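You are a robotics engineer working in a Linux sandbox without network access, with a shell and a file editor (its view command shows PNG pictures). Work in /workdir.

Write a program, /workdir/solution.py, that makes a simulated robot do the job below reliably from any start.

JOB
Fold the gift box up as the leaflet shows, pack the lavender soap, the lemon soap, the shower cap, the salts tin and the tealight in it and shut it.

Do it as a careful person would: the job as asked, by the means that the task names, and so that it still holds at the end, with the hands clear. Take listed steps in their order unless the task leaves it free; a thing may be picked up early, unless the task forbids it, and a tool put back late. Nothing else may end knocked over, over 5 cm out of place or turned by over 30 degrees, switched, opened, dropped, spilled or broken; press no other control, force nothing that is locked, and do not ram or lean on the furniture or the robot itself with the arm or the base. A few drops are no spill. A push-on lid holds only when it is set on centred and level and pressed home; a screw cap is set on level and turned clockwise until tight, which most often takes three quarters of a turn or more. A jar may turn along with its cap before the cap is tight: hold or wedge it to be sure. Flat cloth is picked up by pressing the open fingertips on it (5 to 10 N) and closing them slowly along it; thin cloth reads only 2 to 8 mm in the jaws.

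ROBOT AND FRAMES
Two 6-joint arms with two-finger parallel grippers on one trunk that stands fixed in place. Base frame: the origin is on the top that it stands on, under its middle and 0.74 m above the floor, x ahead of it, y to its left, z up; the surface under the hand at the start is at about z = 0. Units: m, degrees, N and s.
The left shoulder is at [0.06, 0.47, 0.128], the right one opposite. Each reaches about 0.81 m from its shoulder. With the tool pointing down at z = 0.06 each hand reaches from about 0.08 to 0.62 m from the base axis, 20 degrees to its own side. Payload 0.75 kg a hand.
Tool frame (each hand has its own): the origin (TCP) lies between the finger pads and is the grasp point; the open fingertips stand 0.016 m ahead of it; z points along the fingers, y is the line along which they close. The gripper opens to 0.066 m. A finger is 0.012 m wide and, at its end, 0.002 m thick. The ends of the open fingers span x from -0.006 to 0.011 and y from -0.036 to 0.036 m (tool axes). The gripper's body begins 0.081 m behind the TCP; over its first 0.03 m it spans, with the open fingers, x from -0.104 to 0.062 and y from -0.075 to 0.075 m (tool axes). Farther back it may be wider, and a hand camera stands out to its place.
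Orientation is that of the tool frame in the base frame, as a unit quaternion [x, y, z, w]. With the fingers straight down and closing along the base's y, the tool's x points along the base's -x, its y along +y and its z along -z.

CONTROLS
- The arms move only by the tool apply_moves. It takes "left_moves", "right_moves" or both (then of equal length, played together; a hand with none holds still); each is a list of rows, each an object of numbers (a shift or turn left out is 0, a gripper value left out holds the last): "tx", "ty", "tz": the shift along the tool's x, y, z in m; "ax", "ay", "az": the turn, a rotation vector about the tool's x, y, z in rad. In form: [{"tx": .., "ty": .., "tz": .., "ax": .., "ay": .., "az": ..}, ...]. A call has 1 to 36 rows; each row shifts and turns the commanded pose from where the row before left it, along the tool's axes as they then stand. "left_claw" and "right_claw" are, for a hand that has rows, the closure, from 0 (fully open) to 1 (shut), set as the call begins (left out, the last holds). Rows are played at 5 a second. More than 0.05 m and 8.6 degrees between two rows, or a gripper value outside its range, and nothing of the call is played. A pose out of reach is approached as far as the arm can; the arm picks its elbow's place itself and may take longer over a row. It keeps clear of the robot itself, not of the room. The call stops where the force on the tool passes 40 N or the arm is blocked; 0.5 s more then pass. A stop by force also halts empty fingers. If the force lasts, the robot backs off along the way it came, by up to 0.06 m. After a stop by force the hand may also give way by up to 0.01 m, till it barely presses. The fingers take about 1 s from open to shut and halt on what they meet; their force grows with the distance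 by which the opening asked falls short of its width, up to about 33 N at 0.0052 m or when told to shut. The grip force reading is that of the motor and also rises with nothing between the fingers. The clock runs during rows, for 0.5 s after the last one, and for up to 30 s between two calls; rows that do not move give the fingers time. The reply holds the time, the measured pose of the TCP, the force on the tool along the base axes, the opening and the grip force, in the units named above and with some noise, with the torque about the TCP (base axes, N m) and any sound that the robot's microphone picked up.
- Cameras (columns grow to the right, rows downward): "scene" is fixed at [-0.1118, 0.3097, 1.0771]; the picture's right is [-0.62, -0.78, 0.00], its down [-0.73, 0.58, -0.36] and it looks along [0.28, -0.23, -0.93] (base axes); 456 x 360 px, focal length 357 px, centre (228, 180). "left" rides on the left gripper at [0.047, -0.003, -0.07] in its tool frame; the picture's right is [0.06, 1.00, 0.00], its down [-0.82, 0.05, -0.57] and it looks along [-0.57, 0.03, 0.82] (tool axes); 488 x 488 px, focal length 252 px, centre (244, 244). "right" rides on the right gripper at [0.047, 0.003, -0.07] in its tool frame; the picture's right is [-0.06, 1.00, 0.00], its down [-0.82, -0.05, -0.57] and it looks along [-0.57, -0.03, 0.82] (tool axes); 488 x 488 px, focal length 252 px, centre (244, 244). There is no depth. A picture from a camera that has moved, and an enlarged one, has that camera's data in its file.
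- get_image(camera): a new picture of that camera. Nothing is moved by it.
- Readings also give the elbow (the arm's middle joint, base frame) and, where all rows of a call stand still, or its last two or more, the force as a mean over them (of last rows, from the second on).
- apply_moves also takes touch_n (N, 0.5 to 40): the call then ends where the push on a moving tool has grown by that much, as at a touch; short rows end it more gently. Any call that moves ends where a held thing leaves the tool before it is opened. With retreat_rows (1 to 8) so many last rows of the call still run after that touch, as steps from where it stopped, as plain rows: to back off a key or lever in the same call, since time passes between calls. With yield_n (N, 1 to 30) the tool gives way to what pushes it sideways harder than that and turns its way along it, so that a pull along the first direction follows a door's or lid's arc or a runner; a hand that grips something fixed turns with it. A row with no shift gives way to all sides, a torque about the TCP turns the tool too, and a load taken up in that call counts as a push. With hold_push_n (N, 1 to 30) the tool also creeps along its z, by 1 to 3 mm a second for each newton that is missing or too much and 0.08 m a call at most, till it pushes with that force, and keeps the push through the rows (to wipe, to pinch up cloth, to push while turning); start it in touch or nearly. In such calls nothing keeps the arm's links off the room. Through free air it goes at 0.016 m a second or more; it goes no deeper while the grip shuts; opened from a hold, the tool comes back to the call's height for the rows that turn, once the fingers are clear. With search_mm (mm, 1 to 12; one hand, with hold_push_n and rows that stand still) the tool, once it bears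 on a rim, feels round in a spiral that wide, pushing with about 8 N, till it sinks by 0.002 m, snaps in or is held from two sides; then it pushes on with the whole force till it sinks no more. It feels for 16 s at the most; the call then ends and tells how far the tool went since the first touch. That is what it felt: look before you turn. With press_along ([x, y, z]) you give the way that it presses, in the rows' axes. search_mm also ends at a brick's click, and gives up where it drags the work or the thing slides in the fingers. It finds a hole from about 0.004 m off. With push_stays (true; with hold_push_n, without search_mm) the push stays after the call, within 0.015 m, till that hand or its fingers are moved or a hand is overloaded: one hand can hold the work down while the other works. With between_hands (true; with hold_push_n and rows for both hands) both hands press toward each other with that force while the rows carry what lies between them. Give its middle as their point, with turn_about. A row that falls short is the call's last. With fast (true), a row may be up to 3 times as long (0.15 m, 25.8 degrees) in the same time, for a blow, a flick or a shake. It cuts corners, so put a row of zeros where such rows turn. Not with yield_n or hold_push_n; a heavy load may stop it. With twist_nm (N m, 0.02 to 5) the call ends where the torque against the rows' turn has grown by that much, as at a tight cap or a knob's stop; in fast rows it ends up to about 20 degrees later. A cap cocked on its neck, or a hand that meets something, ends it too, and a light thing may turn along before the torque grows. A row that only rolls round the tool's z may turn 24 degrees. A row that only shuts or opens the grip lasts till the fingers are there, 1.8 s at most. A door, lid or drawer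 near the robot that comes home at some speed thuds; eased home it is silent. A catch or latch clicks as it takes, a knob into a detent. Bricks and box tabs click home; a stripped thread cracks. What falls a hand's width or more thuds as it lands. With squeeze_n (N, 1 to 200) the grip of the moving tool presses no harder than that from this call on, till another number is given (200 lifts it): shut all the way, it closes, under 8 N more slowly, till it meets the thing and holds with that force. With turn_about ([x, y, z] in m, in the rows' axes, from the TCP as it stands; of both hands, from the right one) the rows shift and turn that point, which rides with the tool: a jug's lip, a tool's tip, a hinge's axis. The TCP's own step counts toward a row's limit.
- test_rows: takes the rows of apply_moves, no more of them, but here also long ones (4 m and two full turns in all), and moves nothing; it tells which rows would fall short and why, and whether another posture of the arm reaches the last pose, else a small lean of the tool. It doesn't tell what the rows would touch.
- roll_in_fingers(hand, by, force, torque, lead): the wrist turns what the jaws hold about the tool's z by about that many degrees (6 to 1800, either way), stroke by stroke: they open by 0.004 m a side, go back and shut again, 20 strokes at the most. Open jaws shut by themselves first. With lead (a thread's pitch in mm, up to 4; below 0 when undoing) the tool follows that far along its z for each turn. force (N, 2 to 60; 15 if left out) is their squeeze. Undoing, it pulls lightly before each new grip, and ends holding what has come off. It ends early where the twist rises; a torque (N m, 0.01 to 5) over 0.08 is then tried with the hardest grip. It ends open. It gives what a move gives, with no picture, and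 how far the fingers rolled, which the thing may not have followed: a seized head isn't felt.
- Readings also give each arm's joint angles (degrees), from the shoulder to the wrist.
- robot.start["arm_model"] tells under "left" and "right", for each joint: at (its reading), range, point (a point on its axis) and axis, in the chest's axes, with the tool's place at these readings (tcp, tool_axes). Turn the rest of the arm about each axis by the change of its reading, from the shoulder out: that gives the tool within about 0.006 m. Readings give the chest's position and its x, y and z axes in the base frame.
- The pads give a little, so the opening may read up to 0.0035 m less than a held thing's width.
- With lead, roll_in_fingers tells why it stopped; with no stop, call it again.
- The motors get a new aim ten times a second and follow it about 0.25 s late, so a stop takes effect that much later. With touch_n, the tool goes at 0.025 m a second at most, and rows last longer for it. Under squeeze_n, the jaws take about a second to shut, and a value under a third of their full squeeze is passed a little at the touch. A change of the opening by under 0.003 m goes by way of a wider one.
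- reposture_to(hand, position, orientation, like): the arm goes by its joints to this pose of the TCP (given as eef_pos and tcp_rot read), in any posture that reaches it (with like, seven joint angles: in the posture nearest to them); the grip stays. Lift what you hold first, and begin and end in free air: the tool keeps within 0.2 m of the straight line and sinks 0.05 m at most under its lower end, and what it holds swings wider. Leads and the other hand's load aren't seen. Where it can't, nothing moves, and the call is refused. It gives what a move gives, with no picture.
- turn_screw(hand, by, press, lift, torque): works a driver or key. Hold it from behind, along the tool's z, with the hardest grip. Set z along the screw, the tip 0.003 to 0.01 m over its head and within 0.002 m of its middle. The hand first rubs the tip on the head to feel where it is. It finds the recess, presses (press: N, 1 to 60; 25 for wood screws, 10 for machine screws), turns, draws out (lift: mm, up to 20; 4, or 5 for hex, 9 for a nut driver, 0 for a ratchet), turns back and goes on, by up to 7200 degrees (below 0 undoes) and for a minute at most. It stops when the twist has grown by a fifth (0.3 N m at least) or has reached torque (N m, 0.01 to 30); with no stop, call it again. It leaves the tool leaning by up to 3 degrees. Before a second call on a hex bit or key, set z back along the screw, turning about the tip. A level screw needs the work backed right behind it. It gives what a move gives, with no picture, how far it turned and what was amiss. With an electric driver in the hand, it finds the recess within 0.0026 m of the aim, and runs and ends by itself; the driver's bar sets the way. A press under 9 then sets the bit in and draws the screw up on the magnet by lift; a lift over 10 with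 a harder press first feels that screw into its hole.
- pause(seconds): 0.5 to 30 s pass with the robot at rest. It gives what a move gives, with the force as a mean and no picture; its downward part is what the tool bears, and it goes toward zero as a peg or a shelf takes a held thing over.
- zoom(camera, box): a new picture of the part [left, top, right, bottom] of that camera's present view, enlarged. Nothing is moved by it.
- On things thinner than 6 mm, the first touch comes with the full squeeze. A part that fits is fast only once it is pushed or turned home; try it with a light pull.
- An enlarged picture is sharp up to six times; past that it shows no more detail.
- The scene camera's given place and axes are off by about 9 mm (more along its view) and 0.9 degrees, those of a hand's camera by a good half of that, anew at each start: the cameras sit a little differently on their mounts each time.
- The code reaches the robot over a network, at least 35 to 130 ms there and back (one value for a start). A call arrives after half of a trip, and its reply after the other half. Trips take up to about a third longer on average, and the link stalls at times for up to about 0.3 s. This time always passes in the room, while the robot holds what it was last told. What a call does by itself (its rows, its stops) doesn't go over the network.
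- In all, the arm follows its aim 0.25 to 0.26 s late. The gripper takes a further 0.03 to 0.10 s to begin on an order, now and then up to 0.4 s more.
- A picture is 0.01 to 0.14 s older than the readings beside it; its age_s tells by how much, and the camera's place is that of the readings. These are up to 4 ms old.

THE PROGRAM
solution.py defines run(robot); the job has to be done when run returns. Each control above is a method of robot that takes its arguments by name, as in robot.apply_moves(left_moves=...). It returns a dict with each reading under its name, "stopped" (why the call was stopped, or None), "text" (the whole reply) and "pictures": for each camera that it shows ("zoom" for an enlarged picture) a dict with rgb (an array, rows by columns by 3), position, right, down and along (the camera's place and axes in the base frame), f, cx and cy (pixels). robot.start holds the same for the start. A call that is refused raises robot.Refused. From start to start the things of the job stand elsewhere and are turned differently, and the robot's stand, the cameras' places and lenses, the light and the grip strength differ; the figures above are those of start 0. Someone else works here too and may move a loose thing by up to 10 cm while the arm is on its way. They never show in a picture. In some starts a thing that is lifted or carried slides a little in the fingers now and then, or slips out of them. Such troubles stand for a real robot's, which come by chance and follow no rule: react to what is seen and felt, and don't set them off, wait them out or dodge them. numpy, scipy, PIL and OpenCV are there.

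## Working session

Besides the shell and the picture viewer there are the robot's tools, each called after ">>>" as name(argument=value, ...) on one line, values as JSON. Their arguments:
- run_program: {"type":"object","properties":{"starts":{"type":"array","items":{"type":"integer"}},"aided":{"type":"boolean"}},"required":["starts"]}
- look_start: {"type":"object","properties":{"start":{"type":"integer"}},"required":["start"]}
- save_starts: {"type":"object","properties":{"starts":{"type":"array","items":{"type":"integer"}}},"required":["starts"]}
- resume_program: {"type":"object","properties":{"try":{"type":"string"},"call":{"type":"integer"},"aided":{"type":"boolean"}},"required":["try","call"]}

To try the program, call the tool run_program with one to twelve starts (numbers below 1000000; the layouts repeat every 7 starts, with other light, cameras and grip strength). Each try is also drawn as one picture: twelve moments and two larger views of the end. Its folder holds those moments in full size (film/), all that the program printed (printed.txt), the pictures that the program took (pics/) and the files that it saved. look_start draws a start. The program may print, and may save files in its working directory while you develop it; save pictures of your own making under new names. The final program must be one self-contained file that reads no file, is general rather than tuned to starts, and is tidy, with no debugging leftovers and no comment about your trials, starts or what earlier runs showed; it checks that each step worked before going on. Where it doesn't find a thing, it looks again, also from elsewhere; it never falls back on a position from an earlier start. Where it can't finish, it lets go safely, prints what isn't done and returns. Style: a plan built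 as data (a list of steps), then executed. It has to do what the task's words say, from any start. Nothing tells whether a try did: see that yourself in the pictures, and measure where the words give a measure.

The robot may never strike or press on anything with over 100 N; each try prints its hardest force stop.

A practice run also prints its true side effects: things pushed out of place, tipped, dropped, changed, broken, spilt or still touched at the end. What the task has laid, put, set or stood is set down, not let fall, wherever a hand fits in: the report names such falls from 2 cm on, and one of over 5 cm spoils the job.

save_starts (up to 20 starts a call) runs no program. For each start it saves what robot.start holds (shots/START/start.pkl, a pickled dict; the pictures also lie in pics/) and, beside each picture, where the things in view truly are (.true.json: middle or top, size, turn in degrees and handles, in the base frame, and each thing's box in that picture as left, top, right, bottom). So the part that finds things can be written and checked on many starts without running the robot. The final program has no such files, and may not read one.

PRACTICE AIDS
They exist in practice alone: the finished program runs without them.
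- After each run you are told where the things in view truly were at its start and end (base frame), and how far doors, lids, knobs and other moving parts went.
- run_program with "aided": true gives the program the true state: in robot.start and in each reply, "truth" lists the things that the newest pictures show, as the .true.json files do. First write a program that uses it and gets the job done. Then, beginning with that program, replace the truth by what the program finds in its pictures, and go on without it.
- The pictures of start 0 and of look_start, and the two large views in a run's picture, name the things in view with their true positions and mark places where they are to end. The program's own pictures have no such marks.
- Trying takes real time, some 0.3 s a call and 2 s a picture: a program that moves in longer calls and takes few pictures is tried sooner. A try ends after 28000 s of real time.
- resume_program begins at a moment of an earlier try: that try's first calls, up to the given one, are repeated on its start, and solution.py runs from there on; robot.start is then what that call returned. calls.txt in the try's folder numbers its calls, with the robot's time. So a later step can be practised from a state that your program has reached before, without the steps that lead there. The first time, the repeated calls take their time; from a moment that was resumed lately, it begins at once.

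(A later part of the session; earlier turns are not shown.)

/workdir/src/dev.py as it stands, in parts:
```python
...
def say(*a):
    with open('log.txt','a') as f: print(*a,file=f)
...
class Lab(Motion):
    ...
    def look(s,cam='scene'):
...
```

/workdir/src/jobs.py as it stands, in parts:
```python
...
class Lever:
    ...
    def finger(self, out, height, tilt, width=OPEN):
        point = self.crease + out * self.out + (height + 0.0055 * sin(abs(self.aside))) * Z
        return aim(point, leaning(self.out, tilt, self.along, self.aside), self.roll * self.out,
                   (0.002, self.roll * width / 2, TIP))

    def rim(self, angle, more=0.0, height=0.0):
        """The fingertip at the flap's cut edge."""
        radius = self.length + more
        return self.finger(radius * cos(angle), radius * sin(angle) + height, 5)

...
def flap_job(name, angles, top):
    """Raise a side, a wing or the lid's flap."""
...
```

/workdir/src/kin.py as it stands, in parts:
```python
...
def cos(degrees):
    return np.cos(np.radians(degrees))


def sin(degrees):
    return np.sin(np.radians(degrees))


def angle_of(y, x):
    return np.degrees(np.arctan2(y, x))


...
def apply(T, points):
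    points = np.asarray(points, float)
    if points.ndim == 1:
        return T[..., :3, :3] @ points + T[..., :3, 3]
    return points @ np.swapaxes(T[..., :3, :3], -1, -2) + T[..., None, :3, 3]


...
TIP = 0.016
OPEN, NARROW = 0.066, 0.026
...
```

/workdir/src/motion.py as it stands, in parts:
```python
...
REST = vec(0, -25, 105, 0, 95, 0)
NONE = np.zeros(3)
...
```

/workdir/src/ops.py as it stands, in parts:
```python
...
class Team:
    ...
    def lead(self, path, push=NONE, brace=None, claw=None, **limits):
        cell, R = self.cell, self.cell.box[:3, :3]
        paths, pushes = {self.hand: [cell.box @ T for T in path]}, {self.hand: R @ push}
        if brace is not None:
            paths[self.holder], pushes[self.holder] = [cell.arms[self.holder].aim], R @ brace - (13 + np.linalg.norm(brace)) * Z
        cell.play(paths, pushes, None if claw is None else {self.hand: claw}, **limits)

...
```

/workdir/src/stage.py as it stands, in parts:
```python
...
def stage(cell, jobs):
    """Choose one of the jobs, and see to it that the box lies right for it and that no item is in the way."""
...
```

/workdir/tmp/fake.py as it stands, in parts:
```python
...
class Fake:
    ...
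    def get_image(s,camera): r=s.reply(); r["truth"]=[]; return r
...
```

```bash
cd /workdir; cat src/ops.py src/dev.py; cat mk.sh show.sh; cat tmp/e.py; cat tmp/x1.py
```

```text
# ---------------------------------------------------------------- folding
class Team:
    """One hand works on the card while the other pins it; poses and forces are given in the box frame."""

    def __init__(self, cell, hand, work, hold):
        self.cell, self.hand, self.holder, self.work, self.hold = cell, hand, OTHER[hand], work, hold

    def engage(self, width):
        cell, box = self.cell, self.cell.box
        cell.bring({self.hand: (box @ raised(self.work.keys[0], 0.035), width),
                    self.holder: (box @ raised(self.hold.keys[0], 0.035), 0)})
        cell.confirm(self.hand, box)
        for force in (3, 12):
            cell.go(self.holder, cell.box @ self.hold.keys[0], 0.012, -force * Z)

    def lead(self, path, push=NONE, brace=None, claw=None, **limits):
        cell, R = self.cell, self.cell.box[:3, :3]
        paths, pushes = {self.hand: [cell.box @ T for T in path]}, {self.hand: R @ push}
        if brace is not None:
            paths[self.holder], pushes[self.holder] = [cell.arms[self.holder].aim], R @ brace - (13 + np.linalg.norm(brace)) * Z
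        cell.play(paths, pushes, None if claw is None else {self.hand: claw}, **limits)

    def look(self, **expected):
        self.cell.expect(expected)
        self.cell.look(self.hand)


def scuff(team, lever, hinges):
    """Lift a flat flap by friction on its cut edge, so that it stays open enough to get under it."""
    cell, out = team.cell, lever.out
    for _ in range(5):
        if sum(cell.angles[name] for name in hinges) > 5:
            return
        team.lead([lever.rim(0, 0.011, 0.02), lever.rim(0, 0.01, 0.01), lever.rim(0, 0.01, 0.004), lever.rim(0, 0.009)], -3 * Z)
        cell.touched(team.hand, lever.rim(0, 0.009))
        team.lead([lever.rim(0, more) for more in (0.006, 0.003, 0)], -9 * out - 3 * Z, 4 * out)
        team.lead([lever.rim(a) for a in (10, 20, 30) + (40,) * 6], -8 * out)
        team.lead([lever.rim(40, 0.012), lever.rim(25, 0.014)], brace=NONE)
        team.look(**{name: (10 / len(hinges), 8) for name in hinges})
    raise Trouble("the flap does not come up")


def bite(team, lever):
    """Get the outer fingertip under a flap that stands a little open."""
    team.lead([lever.rim(0, more, height) for more, height in ((0.011, 0.008), (0.008, 0.002), (0.004, 0.001), (0, 0.001))],
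              -3 * lever.out, NONE, OPEN)


def fold_flap(team, name, top, dwell):
    """Fold a flap over far enough that it springs back to upright."""
    lever = team.work.lever
    scuff(team, lever, [name])
    bite(team, lever)
    team.lead([lever.face(a, OPEN) for a in (12, 24, 36, 48)], -2 * lever.out)
    team.lead([lever.face(48, width) for width in np.linspace(OPEN, NARROW, 4)[1:]], -2 * lever.out, claw=NARROW)
    team.lead([lever.face(a) for a in np.linspace(48, top, 11)[1:]], -2 * lever.out)
    team.look(**{name: (top - 8, 10)})
    team.cell.wait(dwell)
    team.lead([lever.face(a) for a in np.linspace(top, 80, 6)[1:]] + [lever.finger(0.022, 0.075, 12, NARROW)])
    team.look(**{name: (0.6 * top - 5, 10)})


def tuck_ear(team, name, top, dwell):
    """Take an ear by its upper edge and turn it in far enough that it springs back to square."""
    cell, roll = team.cell, team.work.roll
    start = max(cell.angles[name], -15)

    def swing(a, b):
        return [ear_pose(name, angle, roll) for angle in np.linspace(a, b, int(abs(b - a) / 8) + 2)[1:]]
    grip = ear_pose(name, start, roll, cell.angles["side" + name[-1]])
    team.lead([raised(grip, height) for height in (0.035, 0.024, 0.012, 0)])
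    cell.jaws(team.hand, 0, squeeze_n=200)
    team.lead(swing(start, top))
    cell.wait(dwell)
    team.lead(swing(top, 88))
    cell.jaws(team.hand, NARROW)
    team.lead([raised(ear_pose(name, 88, roll), height) for height in (0.02, 0.04)])
    team.look(**{name: (85, 12)})


import pickle, time
np.set_printoptions(precision=4,suppress=True,linewidth=160)
def say(*a):
    with open('log.txt','a') as f: print(*a,file=f)
class Counter:
    def __init__(s,robot,n=0): s.r=robot; s.n=n; s.start=robot.start; s.Refused=robot.Refused
    def __getattr__(s,k):
        def f(**kw):
            out=getattr(s.r,k)(**kw); s.n+=1; return out
        return f
exec(open('/workdir/tmp/layouts.py').read())
class Lab(Motion):
    def __init__(s,robot,state=None):
        Motion.__init__(s,Counter(robot))
        s.arms['left'].offset=vec(0.33,-0.48,0.42,0.29,-1.07,2.6); s.arms['right'].offset=vec(-0.45,0.23,-0.41,0.45,0.57,1.77)
        s.ground=true_ground(4); s.items={a[0]:Item(*a) for a in ITEMS}
        for t in json.load(open('/workdir/shots/4/pics/000_scene.true.json'))['things']: s.put(t)
        if state:
            d=pickle.load(open('/workdir/runs/%s/st%d.pkl'%state,'rb')); s.robot.n=state[1]
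            for h in SIGN: d['arms'][h].pop('aim',0); s.arms[h].__dict__.update(d['arms'][h])
            s.box=d['box']; s.angles.update(d['angles'])
            for k,v in d['items'].items():
                if v.ndim==2: s.items[k].pose=v
                else: s.items[k].pose[:2,3]=v[:2]
    def put(s,t):
        if t['name'] in s.items: i=s.items[t['name']]; i.pose=raised(flat(*t['centre'][:2],t['yaw']),t['centre'][2]-i.size[2]/2)
    def save(s):
        pickle.dump(dict(arms={h:a.__dict__ for h,a in s.arms.items()},box=s.box,angles=s.angles,items={k:v.pose for k,v in s.items.items()}),open('st%d.pkl'%s.robot.n,'wb'))
    def play(s,paths,*a,**k):
        try: Motion.play(s,paths,*a,**k)
        finally:
            for h in paths:
                A=s.arms[h]; T=A.pose; B=s.box[:3,:3].T
                say(s.robot.n,h[0],'t%.0f'%s.reply['t'],'err',np.round(B@(T-paths[h][-1])[:3,3]*1000,1),'F',np.round(B@A.force),'w',round(A.width*1000,1),s.reply['stopped'] or '',[l for l in s.reply['text'].split(chr(10)) if 'click' in l or 'sound' in l or 'hear' in l] or '')
                if np.linalg.norm((T-paths[h][-1])[:3,3])>.02: say('TEXT',[l for l in s.reply['text'].split(chr(10)) if 'reach' in l],np.round(A.q))
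            s.save()
    def expect(s,e): pass
    def touched(s,*a): pass
    def slid(s,box):
        for i in s.items.values():
            if s.holds(i): i.pose=box@np.linalg.inv(s.box)@i.pose
        s.box=box; say('  * slide to',box[:2,3],round(yaw_of(box),1))
    def confirm(s,hand,box): s.look(hand)
    def spot(s,hand,item):
        s.look(hand); say('  * item',item.name,item.pose[:3,3],round(yaw_of(item.pose)),'in box',apply(np.linalg.inv(s.box),item.pose[:3,3]))
    def grasp_seen(s,hand,item,grasp): s.look(hand); say('  * held',item.name,(np.linalg.inv(item.pose)@s.arms[hand].pose)[:3,3]); return grasp
    def look(s,cam='scene'):
        r=s.robot.get_image(camera=cam)
        for x in r['truth']: s.put(x)
        t={x['name'][9:]:x for x in r['truth'] if x['name'].startswith('gift box')}
        if '' in t:
            ys=[t['']['yaw']]
            for k,o in (('front wall',180),('back wall',0),('right side',-90),('left side',90),('lid',0)):
                if k in t: ys.append((angle_of(t[k]['axis'][1],t[k]['axis'][0])-o+180)%360-180)
            s.box=flat(*t['']['centre'][:2],np.mean([y for y in ys if abs(y-ys[0])<1.2]))
        seen={}
        for k,x in t.items():
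            if 'now' in x:
                k=k.replace('lid ','').replace('wall top','top').replace(' wall','')
                k=k[6:]+'+' if k.startswith('right') else k[5:]+'-' if k.startswith('left') else k
                if abs(x['now']-s.angles.get(k,0))>.35: seen[k]=x['now']
                s.angles[k]=x['now']
        say('  *',s.robot.n,cam,s.box[:2,3],round(yaw_of(s.box),1),t['']['tilt'] if '' in t else None,seen)
        s.save()
import json
cd src; cat kin.py body.py card.py item.py ground.py jobs.py arm.py motion.py stage.py ops.py dev.py - > ../solution.py
d=$(ls -dt runs/*/ | head -1); echo $d; cat $d/printed.txt | tail -12; cat $d/log.txt | sed 's,  *, ,g;s,\[ ,[,g' | cut -c1-200 | tail -${3:-60}
[ -n "$1" ] && python3 tmp/mont.py ${1:-3} ${2:-1} $(ls $d/pics/*.png | grep -v /000_)
def run(robot):
    c=Lab(robot,('053_start4',429)); c.look('left'); name='wing-'
    _,team=stage(c,{name:flap_job(name,c.angles,160)}); lever=team.work.lever; out=lever.out
    say('  *',lever.aside,lever.roll,lever.crease,np.round(c.arms[team.hand].q))
    for F in (8,13):
        team.lead([lever.rim(0, 0.011, 0.02), lever.rim(0, 0.01, 0.01), lever.rim(0, 0.01, 0.004), lever.rim(0, 0.009)], -3 * Z)
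        team.lead([lever.rim(0, more) for more in (0.006, 0.003, 0)], -F * out - 3 * Z, 4 * out)
        team.look(); say('  * q err',np.round(c.arms[team.hand].q-c.arms[team.hand].goal,1))
        for a in (4,8,14):
            team.lead([lever.rim(a)], -F * out); team.look(); say('  * q err',np.round(c.arms[team.hand].q-c.arms[team.hand].goal,1))
        team.lead([lever.rim(40, 0.012), lever.rim(25, 0.014)], brace=NONE)
def lift(c,hand,L,tilt=5,top=40,dwell=0):
    H=c.arms[OTHER[hand]]; B=c.box; out=B[:3,:3]@L.out; r=L.length
    c.play({hand:blend(c.arms[hand].aim,B@L.at(0,r+.01,tilt,.004),.01)+[B@L.at(0,r+.009,tilt)]},{hand:-3*Z})
    c.play({hand:blend(c.arms[hand].aim,B@L.at(0,r,tilt),.004),H.hand:[H.aim]},{hand:-10*out-3*Z,H.hand:5*out-12*Z})
    c.play({hand:[B@L.at(a,r,tilt) for a in list(np.linspace(0,top,5)[1:])+[top]*dwell]},{hand:-8*out})
    c.locate(hand)
def backoff(c,hand,L,tilt=5,top=40):
    H=c.arms[OTHER[hand]]; B=c.box; r=L.length
    c.play({hand:[B@L.at(top,r+.012,tilt),B@L.at(top/2,r+.012,tilt)],H.hand:[H.aim]},{H.hand:-12*Z})
def raise_flap(c,name,variants=None):
    say('=====',name)
    hand,work=engage(c,variants or flap_variants(name)); L=work.lever
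    for k in range(4):
        lift(c,hand,L)
        if c.angles[name]+(c.angles['top'] if name=='inner' else 0)>30: return hand,L
        backoff(c,hand,L)
    raise Trouble('no lift')
def fold(c,name,top,dwell):
    hand,L=raise_flap(c,name); B=c.box; out=B[:3,:3]@L.out; r=L.length; H=c.arms[OTHER[hand]]
    path=[B@L.at(a,np.interp(a,[40,90],[r,r-.012]),np.interp(a,[40,90],[5,10]),.0015) for a in np.linspace(40,top,10)[1:]]
    c.play({hand:path,H.hand:[H.aim]},{hand:2*(out*-sin(top)+Z*cos(top)),H.hand:-12*Z})
    c.locate(hand); c.wait(dwell)
    c.play({hand:[B@L.at(a,r-.012,10,.0015) for a in np.linspace(top,80,5)[1:]]+[B@L.at(75,r+.025,10)]})
    c.locate(hand)
def ear_pose(s,t,e,roll,r=.046,z=.037,side=86):
    d=vec(-s*sin(e),t*cos(e),0)
    p=vec(s*(HX+z/np.tan(np.radians(side))),t*EAR_Y,z)+r*d
    return aim(p,-Z,roll*np.cross(Z,d),(.002,0,TIP))
def ear_variants(s,t):
    works=[Option([ear_pose(s,t,e,roll) for e in (0,40,80,120,165)],.03,roll=roll) for roll in (1,-1)]
    spots=[(-s*.07,-t*.06),(-s*.07,t*.06),(-s*.07,0),(0,-t*.07),(-s*.04,-t*.03)]
    holds=press_options(spots,np.arange(len(spots))*.1)
    return [(h,works,holds) for h in SIGN]
def ear(c,s,t,dwell=4,top=165):
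    say('===== ear',s,t)
    hand,w=engage(c,ear_variants(s,t)); B=c.box
    c.go(hand,B@ear_pose(s,t,0,w.roll,side=82),.01)
    c.play({hand:[c.arms[hand].aim]*3},None,{hand:0},squeeze_n=200)
    c.play({hand:[B@ear_pose(s,t,e,w.roll) for e in np.linspace(0,80,11)[1:]]})
    c.locate(hand)
    c.play({hand:[B@ear_pose(s,t,e,w.roll) for e in np.linspace(80,top,int((top-80)/8)+2)[1:]]})
    c.locate(hand); c.wait(dwell)
    c.play({hand:[B@ear_pose(s,t,e,w.roll) for e in np.linspace(top,90,int((top-90)/8)+2)[1:]]})
    c.play({hand:[c.arms[hand].aim]*3+blend(c.arms[hand].aim,raised(c.arms[hand].aim,.04))},None,{hand:.025})
    c.locate(hand)

def reach(c,variants):
    if c.pair(variants,c.box,c.loose()) is None:
        cand=sorted([(dx,dy) for dx in np.arange(-.04,.061,.02) for dy in np.arange(-.14,.15,.02)],key=lambda d:np.hypot(*d))
        for d in cand:
            B=pose((*d,0))@c.box
            if c.pair(variants,B,c.loose()) is not None:
                say('shove',d)
                for a in c.arms.values():
                    if a.push.any(): release(c,a.hand)
                    c.travel(a.hand,rest_pose(a.hand))
                shove(c,pose((*(np.array(d)*1.2),0))@c.box); c.locate(); return

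def front_variants():
    out=[]
    for x in (0,-.022,.022):
        works=[]
        for roll in (1,-1):
            L=Lever((x,-INNER_Y),-Y,.0515,roll); F=Lever((x,-HY),-Y,0,roll)
            works.append(Option([L.at(0,.0635,5),F.hand_at(.05,.045,8),F.hand_at(0,.042,8),F.hand_at(.13,.045,25,.035),F.hand_at(0,.025,0,.02)],OPEN,lever=L))
        holds=press_options([(x,y) for y in (.03,.06,.08,.11)],[0,0,0,.3])
        out+=[(h,works,holds) for h in SIGN]
    return out

def scuff(c,name,variants):
    say('=====',name)
    hand,work=engage(c,variants); L=work.lever
    for k in range(4):
        lift(c,hand,L,dwell=5); backoff(c,hand,L); c.locate(hand)
        if c.angles[name]+(c.angles['top'] if name=='inner' else 0)>5: return hand,L
    raise Trouble('no lift')


def mid(F,u,z,t=0): return F.hand_at(u,z,t,0)
def front_up(c):
    hand,L=scuff(c,'inner',front_variants()); B=c.box; H=c.arms[OTHER[hand]]; out=B[:3,:3]@L.out
    F=Lever((L.crease[0],-HY),L.out,0,L.roll)
    c.play({hand:[B@F.hand_at(u,z,5) for u,z in ((.122,.008),(.119,.002),(.114,.001),(.11,.001))],H.hand:[H.aim]},{hand:-3*out,H.hand:-12*Z})
    c.play({hand:[B@F.hand_at(u,z,5) for u,z in ((.107,.014),(.099,.028),(.091,.038),(.085,.042))]},{hand:-3*out})
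    c.locate(hand)
    c.play({hand:[B@mid(F,.055,.03),B@mid(F,.058,.017)]})
    c.play({hand:[c.arms[hand].aim]*5},None,{hand:0},squeeze_n=200); c.locate(hand)
    c.play({hand:[B@mid(F,u,z,t) for u,z,t in ((.055,.019,-5),(.051,.02,-10),(.047,.02,-15),(.046,.02,-20))],H.hand:[H.aim]},{hand:-12*out,H.hand:6*out-12*Z}); c.locate(hand)
    c.wait(2); c.locate(hand)
    c.play({hand:[B@mid(F,.054*cos(a)-.007*sin(a),.02+.053*sin(a),-20+a/4) for a in (0,12,24,36,48)],H.hand:[H.aim]},{H.hand:-12*Z}); c.locate(hand)
    c.play({hand:[c.arms[hand].aim]*3+[B@F.hand_at(.064,z,5) for z in (.04,.025,.012)]},None,{hand:OPEN}); c.locate(hand)
    return hand,F
def front_roll(c,hand,F):
    B=c.box; H=c.arms[OTHER[hand]]; out=B[:3,:3]@F.out
    c.play({hand:[B@F.hand_at(u,z,8) for u,z in ((.052,.013),(.045,.022),(.035,.032),(.024,.039),(.013,.042),(.006,.042))]})
    c.locate(hand)
    c.play({hand:[B@F.hand_at(.006,.042,t) for t in (15,22,29,35,40)]})
    c.locate(hand)
    for w in (.055,.045,.038):
        c.play({hand:[B@F.hand_at(.006,.042,40,w)]},None,{hand:w})
    c.locate(hand)
    for t,z,w in ((25,.040,.034),(14,.036,.031),(6,.031,.026),(0,.027,.02),(0,.024,.014)):
        c.play({hand:blend(c.arms[hand].aim,B@F.hand_at(.004,z,t,w))},None,{hand:w})
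        c.locate(hand)
    c.play({hand:[B@F.hand_at(.0015,.02,0,.0095)]*4},None,{hand:0})
    c.locate(hand)
    c.play({hand:[c.arms[hand].aim]*3+blend(c.arms[hand].aim,raised(c.arms[hand].aim,.06))},None,{hand:.03})
    c.locate(hand)
def side(c,name,top,dwell):
    hand,L=scuff(c,name,flap_variants(name)); B=c.box; out=B[:3,:3]@L.out; r=L.length; H=c.arms[OTHER[hand]]
    c.play({hand:[B@L.at(0,r+.011,5,.008),B@L.at(0,r+.008,5,.002),B@L.at(0,r+.004,5,.001),B@L.at(0,r,5,.001)],H.hand:[H.aim]},{hand:-3*out,H.hand:-12*Z})
    path=[B@L.at(a,np.interp(a,[0,40,90],[r,r-.005,r-.012]),np.interp(a,[40,90],[5,10]),.001) for a in np.linspace(0,top,13)[1:]]
    c.play({hand:path},{hand:-2*out})
    c.locate(hand); c.wait(dwell)
    c.play({hand:[B@L.at(a,r-.012,10,.0015) for a in np.linspace(top,80,5)[1:]]+[B@L.at(75,r+.025,10)]})
    c.locate(hand)
def fork(F,ua,z,w,t=0): return F.hand_at(ua+w,z,t,w)
def roll2(c,hand,F,look=True):
    B=c.box; H=c.arms[OTHER[hand]]; out=B[:3,:3]@F.out; A=c.arms[hand]
    def go(pts,w):
        c.play({hand:[B@fork(F,u,z,w) for u,z in pts]},None,{hand:w})
        if look: c.locate(hand)
    c.play({hand:blend(A.aim,B@fork(F,.02,.095,.052))+[B@fork(F,u,z,.052) for u,z in ((.05,.095),(.078,.09),(.078,.062))]},None,{hand:.052})
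    go([(.055,.058),(.04,.06),(.025,.066),(.01,.069)],.052)
    go([(-.005,.069),(-.02,.066)],.052)
    go([(-.03,.062),(-.038,.056)],.052)
    go([(-.039,.05),(-.038,.044)],.052)
    go([(-.037,.041)],.041)
    go([(-.034,.035),(-.03,.03)],.034)
    go([(-.024,.025)],.027)
    go([(-.017,.0216)],.02)
    go([(-.011,.02)],.013)
    c.play({hand:[B@F.hand_at(.0015,.02,0,.0095)]*4},None,{hand:0})
    c.locate(hand)
    c.play({hand:[c.arms[hand].aim]*3+blend(c.arms[hand].aim,raised(c.arms[hand].aim,.06))},None,{hand:.03})
    c.locate(hand)
def roll3(c,hand,F,look=True):
    B=c.box; H=c.arms[OTHER[hand]]; out=B[:3,:3]@F.out; A=c.arms[hand]
    def go(pts,w):
        c.play({hand:[B@F.hand_at(u,z,t,w) for u,z,t in pts]},None,{hand:w})
        if look: c.locate(hand)
    go([(.04,.09,5),(.066,.08,5),(.066,.05,5),(.064,.025,5),(.062,.01,5),(.052,.011,8),(.045,.02,12),(.035,.029,18),(.024,.036,24),(.013,.04,28)],OPEN)
    go([(.007,.041,30),(.002,.041,30)],OPEN)
    go([(.002,.041,30)],.046)
    go([(.002,.041,24),(.002,.041,18)],.044)
    go([(.002,.041,12),(.002,.041,5)],.042)
    go([(.002,.036,0)],.038)
    go([(.002,.03,0)],.032)
    go([(.002,.025,0)],.025)
    go([(.002,.022,0)],.017)
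    go([(.0015,.02,0)]*4,0)
    c.play({hand:[c.arms[hand].aim]*3+blend(c.arms[hand].aim,raised(c.arms[hand].aim,.06))},None,{hand:.03})
    c.locate(hand)
def roll4(c,hand,F,look=True):
    B=c.box; H=c.arms[OTHER[hand]]; out=B[:3,:3]@F.out; A=c.arms[hand]
    def go(pts,w):
        c.play({hand:[B@F.hand_at(u,z,t,w) for u,z,t in pts]},None,{hand:w})
        if look: c.locate(hand)
    go([(.04,.09,10),(.058,.08,15),(.058,.06,20),(.056,.04,24),(.05,.028,28),(.035,.03,30),(.024,.036,30),(.013,.04,30)],OPEN)
    go([(.007,.041,32),(.002,.041,32)],OPEN)
    go([(.002,.041,32)],.04)
    go([(.002,.041,24),(.002,.041,18)],.04)
    go([(.002,.041,12),(.002,.041,5)],.038)
    go([(.002,.036,0)],.034)
    go([(.002,.03,0)],.029)
    go([(.002,.025,0)],.023)
    go([(.002,.022,0)],.016)
    go([(.0015,.02,0)]*4,0)
    go([(.0015,.02,0)]*3,.025)
    c.play({hand:blend(c.arms[hand].aim,raised(c.arms[hand].aim,.06))})
    c.locate(hand)
def roll5(c,hand,F,look=True):
    B=c.box; H=c.arms[OTHER[hand]]; out=B[:3,:3]@F.out; A=c.arms[hand]
    def go(pts,w,**k):
        c.play({hand:[B@F.hand_at(u,z,t,w) for u,z,t in pts]},None,{hand:w},**k)
        if look: c.locate(hand)
    go([(.052,.013,8),(.045,.022,8),(.035,.032,8),(.024,.039,8),(.013,.042,8),(.004,.042,8),(0,.042,8)]+[(0,.042,8)]*8,OPEN)
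    go([(.02,.042,8),(.045,.045,8),(.055,.075,8),(.055,.11,12),(.08,.10,20),(.09,.07,26),(.085,.058,26)],OPEN)
    go([(.07,.052,26),(.055,.049,26),(.04,.046,26)],.045)
    go([(.03,.043,26),(.02,.041,26),(.01,.041,26),(.002,.041,26)],.045)
    go([(.002,.041,20),(.002,.041,12),(.002,.041,5)],.04)
    go([(.002,.034,0)],.035)
    go([(.002,.026,0),(.002,.018,0),(.002,.008,0)],.03)
    go([(.002,.008,0)],.018)
    go([(-.002,.008,0)]*4,0,squeeze_n=200)
    for k in range(4):
        go([(-.002,.008,t) for t in (4,8,4,0,-4,-8,-4,0)*2],0)
        if 'click' in c.reply['text']: break
    go([(.008,.01,0)]*3,.025)
    c.play({hand:blend(c.arms[hand].aim,raised(c.arms[hand].aim,.07))})
    c.locate(hand)
def flap(c,name,top,dwell):
    hand,L=scuff(c,name,flap_variants(name)); B=c.box; out=B[:3,:3]@L.out; r=L.length; H=c.arms[OTHER[hand]]
    c.play({hand:[B@L.at(0,r+.011,5,.008),B@L.at(0,r+.008,5,.002),B@L.at(0,r+.004,5,.001),B@L.at(0,r,5,.001)],H.hand:[H.aim]},{hand:-3*out,H.hand:-12*Z})
    def at(a): return B@L.at(a,np.interp(a,[0,40,90],[r,r-.005,r-.012]),np.interp(a,[40,90,130,160],[5,10,6,1]),.001)
    c.play({hand:[at(a) for a in np.linspace(0,top,15)[1:]]},{hand:-2*out})
    c.locate(hand); c.wait(dwell)
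    c.play({hand:[at(a) for a in np.linspace(top,85,6)[1:]]+[B@L.at(80,r+.025,10)]})
    c.locate(hand)
def ear_variants(s,t):
    works=[Option([ear_pose(s,t,e,roll) for e in (0,40,80,120,165)],.03,roll=roll) for roll in (1,-1)]
    spots=[(-s*.07,-t*.06),(-s*.07,t*.06),(-s*.07,0),(0,-t*.06),(-s*.04,-t*.03),(-s*.04,.12)]
    holds=press_options(spots,np.arange(len(spots))*.1)
    return [(h,works,holds) for h in SIGN]
def reach(c,variants):
    if c.pair(variants,c.box,c.loose()) is None:
        cand=sorted([(dx,dy) for dx in np.arange(-.04,.061,.02) for dy in np.arange(-.14,.15,.02)],key=lambda d:np.hypot(*d))
        for d in cand:
            B=pose((*d,0))@c.box; B2=pose((*(np.array(d)*1.2),0))@c.box
            if c.pair(variants,B,c.loose()) is not None and c.pair(variants,B2,c.loose()) is not None:
                say('shove',d)
                for a in c.arms.values():
                    if a.push.any(): release(c,a.hand)
                    c.travel(a.hand,rest_pose(a.hand))
                shove(c,pose((*(np.array(d)*1.1),0))@c.box); c.locate(); return
```

```bash
cd /workdir; cat runs/054_start4/log.txt | sed 's,  *, ,g;s,\[ ,[,g' | cut -c1-160; grep -n "wing\|lid" shots/4/pics/000_scene.true.json | head -20
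```

```text
 * 430 left [0.207 -0.034] -5.8 0 {}
431 r t796 err [0.9 0.4 4. ] F [-1. 3. -1.] w 0.2 
432 r t804 err [2.8 -0.2 -0.9] F [3. 0. 1.] w 0.2 
433 l t807 err [2.1 -5.6 -4.6] F [-0. -3. -1.] w 65.9 
434 r t813 err [-1.4 3.2 4.4] F [1. 6. 1.] w 0.2 
 * 435 left [0.208 -0.037] -5.8 0 {}
436 r t816 err [0.7 -1.4 -1.8] F [-0. 0. 2.] w 0.2 
437 r t817 err [0.8 -1.7 -2.3] F [3. 9. 10.] w 0.2 
 * 0 -1 [-0.0975 0.245 0. ] [84. -7. 135. -10. 53. -9.]
438 l t819 err [-3.2 2.9 0.3] F [-2. 5. 9.] w 65.9 
439 l t820 err [1.2 1. 1.2] F [-7. 2. -2.] w 65.9 
439 r t820 err [0.7 -1.6 -2.5] F [4. 1. 21.] w 0.2 
 * 440 left [0.208 -0.036] -5.8 0 {}
 * q err [-0.3 -0.4 0.2 -0.1 0. -0.8]
441 l t822 err [1.3 0.5 1.6] F [-5. -3. -3.] w 65.9 
 * 442 left [0.208 -0.036] -5.8 0 {'wing-': 5.4}
 * q err [-0.4 -0.5 0.2 0.1 -0.1 -0.9]
443 l t823 err [1. 0.5 -0.9] F [-6. -3. -4.] w 65.9 
 * 444 left [0.208 -0.036] -5.8 0 {'wing-': 5.9}
 * q err [-0.3 -0.1 0.4 0. -0.7 -0.6]
445 l t824 err [4.8 0.4 3.3] F [0. -0. -2.] w 65.9 
 * 446 left [0.208 -0.036] -5.8 0 {'wing-': 0.3}
 * q err [-0.6 -0.8 0.1 -0.8 -0.2 -0.5]
447 l t826 err [-1.8 2.8 0.6] F [-0. -0. 1.] w 65.9 
447 r t826 err [-0.3 -3.4 -2.6] F [-1. -3. 9.] w 0.2 
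448 l t828 err [-2.7 3.8 0.4] F [-3. 3. 9.] w 65.9 
449 l t830 err [0.9 2.6 0.8] F [-12. 3. -1.] w 65.9 
449 r t830 err [0.3 -2.9 -2.6] F [2. -11. 19.] w 0.2 
 * 450 left [0.207 -0.038] -5.8 0 {}
 * q err [-0.3 -0.6 0.5 -0.1 -0.1 -0.9]
451 l t831 err [2.2 4. -0.2] F [-12. 5. -2.] w 65.9 
 * 452 left [0.208 -0.038] -5.8 0 {'wing-': 2.7}
 * q err [-0.6 -0.4 0.5 -0.1 0.1 -1.1]
453 l t833 err [1. 3.7 -1. ] F [-12. 5. -4.] w 65.9 
 * 454 left [0.208 -0.038] -5.8 0 {'wing-': 5.4}
 * q err [-0.3 -0.2 0.5 -0.3 -0. -0.4]
455 l t834 err [9.1 2.5 3. ] F [0. 0. -2.] w 65.9 
 * 456 left [0.209 -0.038] -5.8 0 {'wing-': 0.0}
 * q err [-1.1 -0.8 0.2 -1.7 -0.2 -0.2]
457 l t836 err [-1.5 2.8 -0.1] F [-1. -0. 0.] w 65.9 
457 r t836 err [0.9 -2.9 -2.3] F [0. -5. 11.] w 0.2 
```

View /workdir/tmp/a.png

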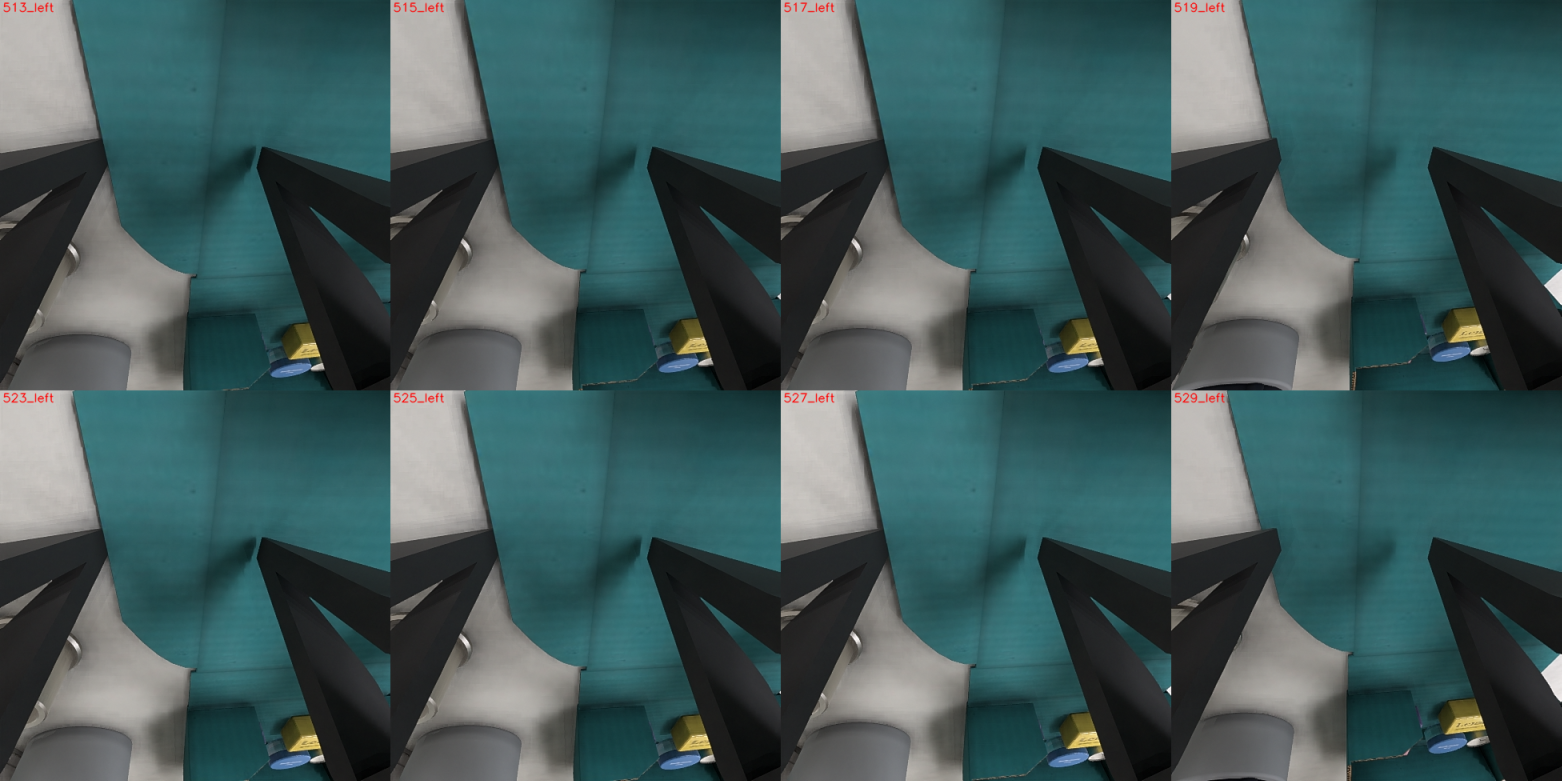

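```bash
cd /workdir; cat > tmp/e.py <<'EOF'
def ang(c,cam,name='left wing'):
    r=c.robot.get_image(camera=cam)
    return [x['now'] for x in r['truth'] if x['name'].endswith(name)][0]
def run(robot):
    c=Lab(robot,('053_start4',429)); c.look('left'); name='wing-'
    _,team=stage(c,{name:flap_job(name,c.angles,160)}); lever=team.work.lever; out=lever.out; A=c.arms[team.hand]
    for F in (5,8,13):
        team.lead([lever.rim(0, 0.011, 0.02), lever.rim(0, 0.01, 0.01), lever.rim(0, 0.01, 0.004), lever.rim(0, 0.009)], -3 * Z)
        team.lead([lever.rim(0, more) for more in (0.006, 0.003, 0)], -F * out - 3 * Z, 4 * out)
        for a in np.arange(0,17,1.5):
            team.lead([lever.rim(a)], -F * out); th=ang(c,team.hand)
            T=np.linalg.inv(c.box)@A.pose; p=apply(T,(0.002,lever.roll*OPEN/2,TIP))
            say('## F',F,'a',a,'th',th,'tip u,z',round((p-lever.crease)@out*1000,1),round(p[2]*1000,1),'slip',round(p[2]*1000-44.4*sin(th),1),'tilt',round(angle_of(-T[:3,2]@out,-T[2,2]),1),'yaw',round(angle_of(lever.roll*T[:3,1]@lever.along,lever.roll*T[:3,1]@out),1),np.round(c.box[:3,:3].T@A.force))
            if a>6 and th<2: break
        team.lead([lever.rim(20, 0.012), lever.rim(15, 0.014)], brace=NONE); say('## rest',ang(c,team.hand))
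EOF
sh mk.sh < tmp/e.py; python3 -c "
import json
print([t['name'] for t in json.load(open('shots/4/pics/000_scene.true.json'))['things']])"
```

```text
['gift box', 'lavender soap', 'gift box inside', 'lemon soap', 'shower cap', 'salts tin', 'tealight', 'gift box right front ear', 'gift box inner wall', 'gift box wall top', 'gift box front wall', 'gift box right side', 'gift box left front ear', 'gift box right back ear']
```

```bash
cd /workdir; sed -i "s/name='left wing'/name='wing'/; s/if x\['name'\].endswith(name)\]/if x['name'].endswith(name) and 'left' in x['name']]/" tmp/e.py; sh mk.sh < tmp/e.py; grep -n "def ang" -A3 solution.py; cat runs/053_start4/calls.txt | sed -n '425,432p'
```

```text
31:def angle_of(y, x):
32-    return np.degrees(np.arctan2(y, x))
33-
34-
--
1188:def ang(c,cam,name='wing'):
1189-    r=c.robot.get_image(camera=cam)
1190-    return [x['now'] for x in r['truth'] if x['name'].endswith(name) and 'left' in x['name']][0]
1191-def run(robot):
425 782.6 s apply_moves
426 782.7 s get_image
427 789.3 s pause
428 792.0 s apply_moves
429 792.1 s get_image
430 794.3 s apply_moves
431 801.8 s apply_moves
432 804.7 s apply_moves
```

>>> resume_program(try="053_start4", call=429, aided=true)

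```text
start 4: the program ran to its end; ended at 867 s after 70 calls; force stops 0; side effects: welcome lid is still touched; picture: runs/055_start4/film.png
truly, at the start (base frame, m): gift box middle [0.229, -0.203, 0.002], turned -8.0 degrees; lavender soap middle [0.191, 0.353, 0.01], turned 120.0 degrees; gift box inside top [0.229, -0.201, 0.003], turned -8.0 degrees; lemon soap middle [0.132, 0.243, 0.01], turned -162.0 degrees; shower cap middle [0.236, 0.468, 0.009], turned -178.0 degrees; salts tin middle [0.221, 0.24, 0.01], turned 62.0 degrees; tealight middle [0.394, 0.271, 0.009], turned 116.0 degrees; gift box right front ear middle [0.339, -0.337, 0.002], turned to -0.0 degrees (shut 90.0, open 0.0); gift box inner wall middle [0.204, -0.379, 0.002], turned to -0.0 degrees (shut 90.0, open 0.0); gift box wall top middle [0.208, -0.35, 0.002], turned to -0.0 degrees (shut 90.0, open 0.0); gift box front wall middle [0.212, -0.32, 0.002], turned to -0.0 degrees (shut 90.0, open 0.0); gift box right side middle [0.355, -0.221, 0.002], turned to 0.0 degrees (shut 90.0, open 0.0); gift box left front ear middle [0.085, -0.301, 0.002], turned to -0.0 degrees (shut 90.0, open 0.0); gift box right back ear middle [0.372, -0.105, 0.002], turned to 0.0 degrees (shut 90.0, open 0.0)
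truly, at the end (base frame, m): gift box middle [0.208, -0.038, 0.002], turned -6.0 degrees; lavender soap middle [0.156, -0.002, 0.013], turned -5.0 degrees; gift box inside top [0.209, -0.036, 0.003], turned -6.0 degrees; lemon soap middle [0.25, -0.006, 0.013], turned -6.0 degrees; shower cap middle [0.149, -0.062, 0.012], turned -6.0 degrees; salts tin middle [0.231, -0.069, 0.013], turned -5.0 degrees; tealight middle [0.279, -0.078, 0.012], turned -6.0 degrees; gift box right lid wing middle [0.327, 0.186, 0.022], turned to 96.0 degrees (shut 90.0, open 0.0); gift box left lid wing middle [0.116, 0.208, 0.002], turned to 0.0 degrees (shut 90.0, open 0.0); gift box lid middle [0.232, 0.192, 0.001], turned to 0.1 degrees (shut 90.0, open 0.0); socket cup middle [0.03, 0.16, 0.018], turned 82.0 degrees; gift box lid flap middle [0.241, 0.273, 0.023], turned to 102.9 degrees (shut 90.0, open 0.0); gift box back wall middle [0.221, 0.08, 0.002], turned to -0.1 degrees (shut 90.0, open 0.0); gift box right back ear middle [0.29, 0.043, 0.029], turned to 88.9 degrees (shut 90.0, open 0.0); gift box left back ear middle [0.145, 0.058, 0.029], turned to 88.2 degrees (shut 90.0, open 0.0); gift box right side middle [0.31, -0.048, 0.028], turned to 89.1 degrees (shut 90.0, open 0.0)
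truly, parts that move: gift box right front ear turns from 90 (shut) to 0 (open) degrees: -0 at the start, -0 to -0 on the way, -0 at the end; gift box inner wall turns from 90 (shut) to 0 (open) degrees: -0 at the start, -0 to -0 on the way, -0 at the end; gift box wall top turns from 90 (shut) to 0 (open) degrees: -0 at the start, -0 to -0 on the way, -0 at the end; gift box front wall turns from 90 (shut) to 0 (open) degrees: -0 at the start, -0 to -0 on the way, -0 at the end; gift box right side turns from 90 (shut) to 0 (open) degrees: 0 at the start, 0 to 89.2 on the way, 89.1 at the end; gift box left front ear turns from 90 (shut) to 0 (open) degrees: -0 at the start, -0 to -0 on the way, -0 at the end; gift box right back ear turns from 90 (shut) to 0 (open) degrees: 0 at the start, 0 to 88.9 on the way, 88.9 at the end; gift box left lid wing turns from 90 (shut) to 0 (open) degrees: 0.7 at the start, 0 to 13.7 on the way, 0 at the end
```

```bash
cd /workdir; d=$(ls -dt runs/*/ | head -1); echo $d; cat $d/printed.txt | tail -5; grep '##' $d/log.txt
```

```text
runs/055_start4/
## F 5 a 0.0 th 0.6 tip u,z 43.1 1.3 slip 0.8 tilt 5.3 yaw -0.4 [-0. -0.  0.]
## F 5 a 1.5 th 1.3 tip u,z 43.3 2.0 slip 1.0 tilt 5.2 yaw -0.2 [-1. -2.  0.]
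## F 5 a 3.0 th 1.3 tip u,z 43.3 2.1 slip 1.1 tilt 5.2 yaw -0.1 [-1. -1. -2.]
## F 5 a 4.5 th 1.5 tip u,z 42.2 6.1 slip 4.9 tilt 5.3 yaw -0.1 [ 0. -1. -2.]
## F 5 a 6.0 th 1.5 tip u,z 42.0 6.1 slip 5.0 tilt 5.5 yaw -0.1 [-0.  1. -0.]
## F 5 a 7.5 th 1.5 tip u,z 42.0 6.3 slip 5.1 tilt 5.4 yaw -0.1 [ 0.  2. -1.]
## rest 1.5
## F 8 a 0.0 th 1.5 tip u,z 43.0 0.6 slip -0.5 tilt 5.2 yaw -0.6 [-6.  3. -2.]
## F 8 a 1.5 th 2.3 tip u,z 42.8 1.3 slip -0.4 tilt 5.2 yaw -0.3 [-6.  1. -1.]
## F 8 a 3.0 th 3.0 tip u,z 42.9 1.9 slip -0.4 tilt 5.1 yaw -0.3 [-6.  1. -2.]
## F 8 a 4.5 th 6.0 tip u,z 42.6 4.1 slip -0.5 tilt 5.2 yaw -0.4 [-6. -2. -3.]
## F 8 a 6.0 th 6.3 tip u,z 42.6 4.4 slip -0.4 tilt 5.2 yaw -0.1 [-6.  0. -3.]
## F 8 a 7.5 th 7.0 tip u,z 42.7 5.0 slip -0.4 tilt 5.1 yaw -0.4 [-6. -0. -4.]
## F 8 a 9.0 th 10.9 tip u,z 42.3 7.9 slip -0.4 tilt 5.1 yaw -0.1 [-6. -1. -4.]
## F 8 a 10.5 th 11.0 tip u,z 42.2 8.0 slip -0.4 tilt 5.1 yaw -0.1 [-6. -1. -3.]
## F 8 a 12.0 th 11.7 tip u,z 42.2 10.0 slip 1.0 tilt 5.1 yaw -0.4 [-7. -0. -4.]
## F 8 a 13.5 th 11.8 tip u,z 42.0 10.4 slip 1.4 tilt 5.1 yaw -0.3 [-7.  0. -4.]
## F 8 a 15.0 th 12.8 tip u,z 41.8 11.6 slip 1.7 tilt 5.0 yaw -0.3 [-6. -2. -3.]
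## F 8 a 16.5 th 13.7 tip u,z 41.7 13.5 slip 3.0 tilt 5.2 yaw -0.3 [-6. -2. -4.]
## rest 0.0
## F 13 a 0.0 th 0.0 tip u,z 41.6 1.0 slip 1.0 tilt 5.2 yaw -0.3 [-9. -4.  1.]
## F 13 a 1.5 th 0.1 tip u,z 41.6 0.9 slip 0.8 tilt 5.4 yaw 0.1 [-8. -4. -2.]
## F 13 a 3.0 th 4.9 tip u,z 41.2 4.8 slip 1.0 tilt 5.4 yaw -0.2 [-11.   0.  -3.]
## F 13 a 4.5 th 5.0 tip u,z 41.1 4.9 slip 1.0 tilt 5.4 yaw -0.2 [-13.   2.  -2.]
## F 13 a 6.0 th 5.2 tip u,z 41.1 5.0 slip 1.0 tilt 5.4 yaw -0.3 [-10.  -0.  -2.]
## F 13 a 7.5 th 6.1 tip u,z 41.2 5.5 slip 0.8 tilt 5.4 yaw -0.3 [-10.  -0.  -4.]
## F 13 a 9.0 th 0.0 tip u,z 34.5 9.9 slip 9.9 tilt 6.5 yaw -0.2 [-0.  1. -2.]
## rest 0.0
```

```bash
cd /workdir; cat > tmp/e.py <<'EOF'
def ang(c,cam,name='wing'):
    r=c.robot.get_image(camera=cam)
    return [x['now'] for x in r['truth'] if x['name'].endswith(name) and 'left' in x['name']][0]
def run(robot):
    c=Lab(robot,('053_start4',429)); c.look('left'); name='wing-'
    _,team=stage(c,{name:flap_job(name,c.angles,160)}); lever=team.work.lever; out=lever.out; A=c.arms[team.hand]
    def tell(*a):
        th=ang(c,team.hand); T=np.linalg.inv(c.box)@A.pose; p=apply(T,(0.002,lever.roll*OPEN/2,TIP))
        say('##',*a,'th',th,'tip u,z',round((p-lever.crease)@out*1000,1),round(p[2]*1000,1),np.round(c.box[:3,:3].T@A.force))
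    for F,top,low in ((8,8,4),(8,8,6),(8,5,5),(7,8,2),(9,8,3),(6,8,4)):
        team.lead([lever.rim(0, 0.011, 0.02), lever.rim(0, 0.01, 0.01), lever.rim(0, 0.01, 0.004), lever.rim(0, 0.009)], -3 * Z)
        team.lead([lever.rim(0, more) for more in (0.006, 0.003, 0)], -F * out - 3 * Z, 4 * out)
        team.lead([lever.rim(top/2),lever.rim(top)], -F * out); tell(F,top,low,'top')
        team.lead([lever.rim(low)], -F * out); tell('  low')
        for f in (0.6,0.3): team.lead([lever.rim(low)], -F * f * out)
        team.lead([lever.rim(low,.004),lever.rim(low,.01)], brace=NONE); tell('  REST')
        team.lead([lever.rim(0,.01,.015),lever.rim(0,-.012,.015),lever.rim(0,-.012,.008),lever.rim(0,-.012,.003)],-3*Z)
        team.lead([lever.rim(0,-.012,.015)])
EOF
sh mk.sh < tmp/e.py
```

```text
(no output)
```

>>> resume_program(try="053_start4", call=429, aided=true)

```text
start 4: the program ran to its end; ended at 902 s after 80 calls; force stops 0; side effects: welcome lid is still touched; picture: runs/056_start4/film.png
truly, at the start (base frame, m): gift box middle [0.229, -0.203, 0.002], turned -8.0 degrees; lavender soap middle [0.191, 0.353, 0.01], turned 120.0 degrees; gift box inside top [0.229, -0.201, 0.003], turned -8.0 degrees; lemon soap middle [0.132, 0.243, 0.01], turned -162.0 degrees; shower cap middle [0.236, 0.468, 0.009], turned -178.0 degrees; salts tin middle [0.221, 0.24, 0.01], turned 62.0 degrees; tealight middle [0.394, 0.271, 0.009], turned 116.0 degrees; gift box right front ear middle [0.339, -0.337, 0.002], turned to -0.0 degrees (shut 90.0, open 0.0); gift box inner wall middle [0.204, -0.379, 0.002], turned to -0.0 degrees (shut 90.0, open 0.0); gift box wall top middle [0.208, -0.35, 0.002], turned to -0.0 degrees (shut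 90.0, open 0.0); gift box front wall middle [0.212, -0.32, 0.002], turned to -0.0 degrees (shut 90.0, open 0.0); gift box right side middle [0.355, -0.221, 0.002], turned to 0.0 degrees (shut 90.0, open 0.0); gift box left front ear middle [0.085, -0.301, 0.002], turned to -0.0 degrees (shut 90.0, open 0.0); gift box right back ear middle [0.372, -0.105, 0.002], turned to 0.0 degrees (shut 90.0, open 0.0)
truly, at the end (base frame, m): gift box middle [0.209, -0.035, 0.002], turned -5.0 degrees; lavender soap middle [0.157, 0.0, 0.013], turned -4.0 degrees; gift box inside top [0.21, -0.033, 0.003], turned -5.0 degrees; lemon soap middle [0.251, -0.002, 0.013], turned -5.0 degrees; shower cap middle [0.15, -0.06, 0.012], turned -5.0 degrees; salts tin middle [0.233, -0.066, 0.013], turned -4.0 degrees; tealight middle [0.281, -0.074, 0.012], turned -6.0 degrees; gift box right lid wing middle [0.325, 0.19, 0.022], turned to 96.0 degrees (shut 90.0, open 0.0); gift box left lid wing middle [0.114, 0.21, 0.002], turned to -0.0 degrees (shut 90.0, open 0.0); gift box lid middle [0.23, 0.196, 0.001], turned to 0.0 degrees (shut 90.0, open 0.0); gift box lid flap middle [0.238, 0.277, 0.023], turned to 102.9 degrees (shut 90.0, open 0.0); socket cup middle [0.03, 0.16, 0.018], turned 82.0 degrees; gift box back wall middle [0.22, 0.083, 0.002], turned to -0.0 degrees (shut 90.0, open 0.0); gift box right back ear middle [0.29, 0.047, 0.029], turned to 88.9 degrees (shut 90.0, open 0.0); gift box left back ear middle [0.145, 0.061, 0.029], turned to 88.1 degrees (shut 90.0, open 0.0); gift box right side middle [0.311, -0.044, 0.028], turned to 89.1 degrees (shut 90.0, open 0.0)
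truly, parts that move: gift box right front ear turns from 90 (shut) to 0 (open) degrees: -0 at the start, -0 to -0 on the way, -0 at the end; gift box inner wall turns from 90 (shut) to 0 (open) degrees: -0 at the start, -0 to -0 on the way, -0 at the end; gift box wall top turns from 90 (shut) to 0 (open) degrees: -0 at the start, -0 to -0 on the way, -0 at the end; gift box front wall turns from 90 (shut) to 0 (open) degrees: -0 at the start, -0 to -0 on the way, -0 at the end; gift box right side turns from 90 (shut) to 0 (open) degrees: 0 at the start, 0 to 89.2 on the way, 89.1 at the end; gift box left front ear turns from 90 (shut) to 0 (open) degrees: -0 at the start, -0 to -0 on the way, -0 at the end; gift box right back ear turns from 90 (shut) to 0 (open) degrees: 0 at the start, 0 to 88.9 on the way, 88.9 at the end; gift box left lid wing turns from 90 (shut) to 0 (open) degrees: 0.7 at the start, -0.1 to 8.4 on the way, -0 at the end
```

```bash
cd /workdir; d=$(ls -dt runs/*/ | head -1); echo $d; cat $d/printed.txt | tail -5; grep '##' $d/log.txt
```

```text
runs/056_start4/
## 8 8 4 top th 8.4 tip u,z 42.2 7.1 [-5. -3. -4.]
##   low th 5.5 tip u,z 42.6 5.0 [-5. -2. -1.]
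##   REST th 0.9 tip u,z 55.2 4.1 [ 2. -2. -2.]
## 8 8 6 top th 7.1 tip u,z 43.9 6.2 [-10.   2.  -3.]
##   low th 6.7 tip u,z 43.6 5.9 [-8.  2.  0.]
##   REST th 0.9 tip u,z 55.0 6.9 [ 0. -1. -0.]
## 8 5 5 top th 1.2 tip u,z 38.4 6.6 [-1.  0. -2.]
##   low th 1.2 tip u,z 38.1 7.1 [-0.  3.  0.]
##   REST th 1.2 tip u,z 55.6 5.0 [-0. -3. -1.]
## 7 8 2 top th 8.4 tip u,z 43.8 7.3 [-7. -2. -4.]
##   low th 3.0 tip u,z 43.8 3.1 [-5. -2.  2.]
##   REST th 1.5 tip u,z 55.6 0.7 [ 0. -2. -2.]
## 9 8 3 top th 7.0 tip u,z 43.7 6.1 [-9.  0. -4.]
##   low th 2.3 tip u,z 43.9 2.3 [-10.   2.   1.]
##   REST th 1.4 tip u,z 55.2 3.1 [ 2. -2. -1.]
## 6 8 4 top th 0.9 tip u,z 40.1 9.1 [-0. -0. -1.]
##   low th 0.7 tip u,z 40.7 4.4 [ 0. -0.  2.]
##   REST th 0.6 tip u,z 54.7 4.6 [ 0. -2.  0.]
```

```bash
cd /workdir; cat > tmp/e.py <<'EOF'
def ang(c,cam,name='wing'):
    r=c.robot.get_image(camera=cam)
    return [x['now'] for x in r['truth'] if x['name'].endswith(name) and 'left' in x['name']][0]
def run(robot):
    c=Lab(robot,('053_start4',429)); c.look('left'); name='wing-'
    _,team=stage(c,{name:flap_job(name,c.angles,160)}); lever=team.work.lever; out=lever.out; A=c.arms[team.hand]
    def tell(*a,look=True):
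        th=ang(c,team.hand) if look else 0; T=np.linalg.inv(c.box)@A.pose; p=apply(T,(0.002,lever.roll*OPEN/2,TIP))
        say('##',*a,'th',th,'u,z',round((p-lever.crease)@out*1000,1),round(p[2]*1000,1),'slip',round(p[2]*1000-44.4*sin(th),1),np.round(c.box[:3,:3].T@A.force))
    def rim(a,more,h,t): return lever.finger((lever.length+more)*cos(a),(lever.length+more)*sin(a)+h,t)
    for F,t in ((7,5),(7,12),(7,20),(7,5),(7,28),(7,12),(7,20)):
        team.lead([rim(0, 0.011, 0.02,t), rim(0, 0.01, 0.01,t), rim(0, 0.01, 0.004,t), rim(0, 0.008,0,t)], -4 * Z); tell(F,t,'DOWN',look=False)
        team.lead([rim(0, more,0,t) for more in (0.005, 0.002, 0)], -(F+4) * out - 8 * Z, 4 * out); tell('  in')
        team.lead([rim(0,0,0,t)], -F * out - 2*Z)
        for top in (7,13):
            team.lead([rim(top-3,0,0,t),rim(top,0,0,t)], -F * out); tell('  top',top)
        team.lead([rim(a,0,0,t) for a in (9,5,3)], -F * out)
        team.lead([rim(3,0,0,t)], -F * .4 * out)
        team.lead([rim(3,.004,0,t),rim(3,.01,0,t)], brace=NONE); tell('  REST')
EOF
sh mk.sh < tmp/e.py
```

```text
(no output)
```

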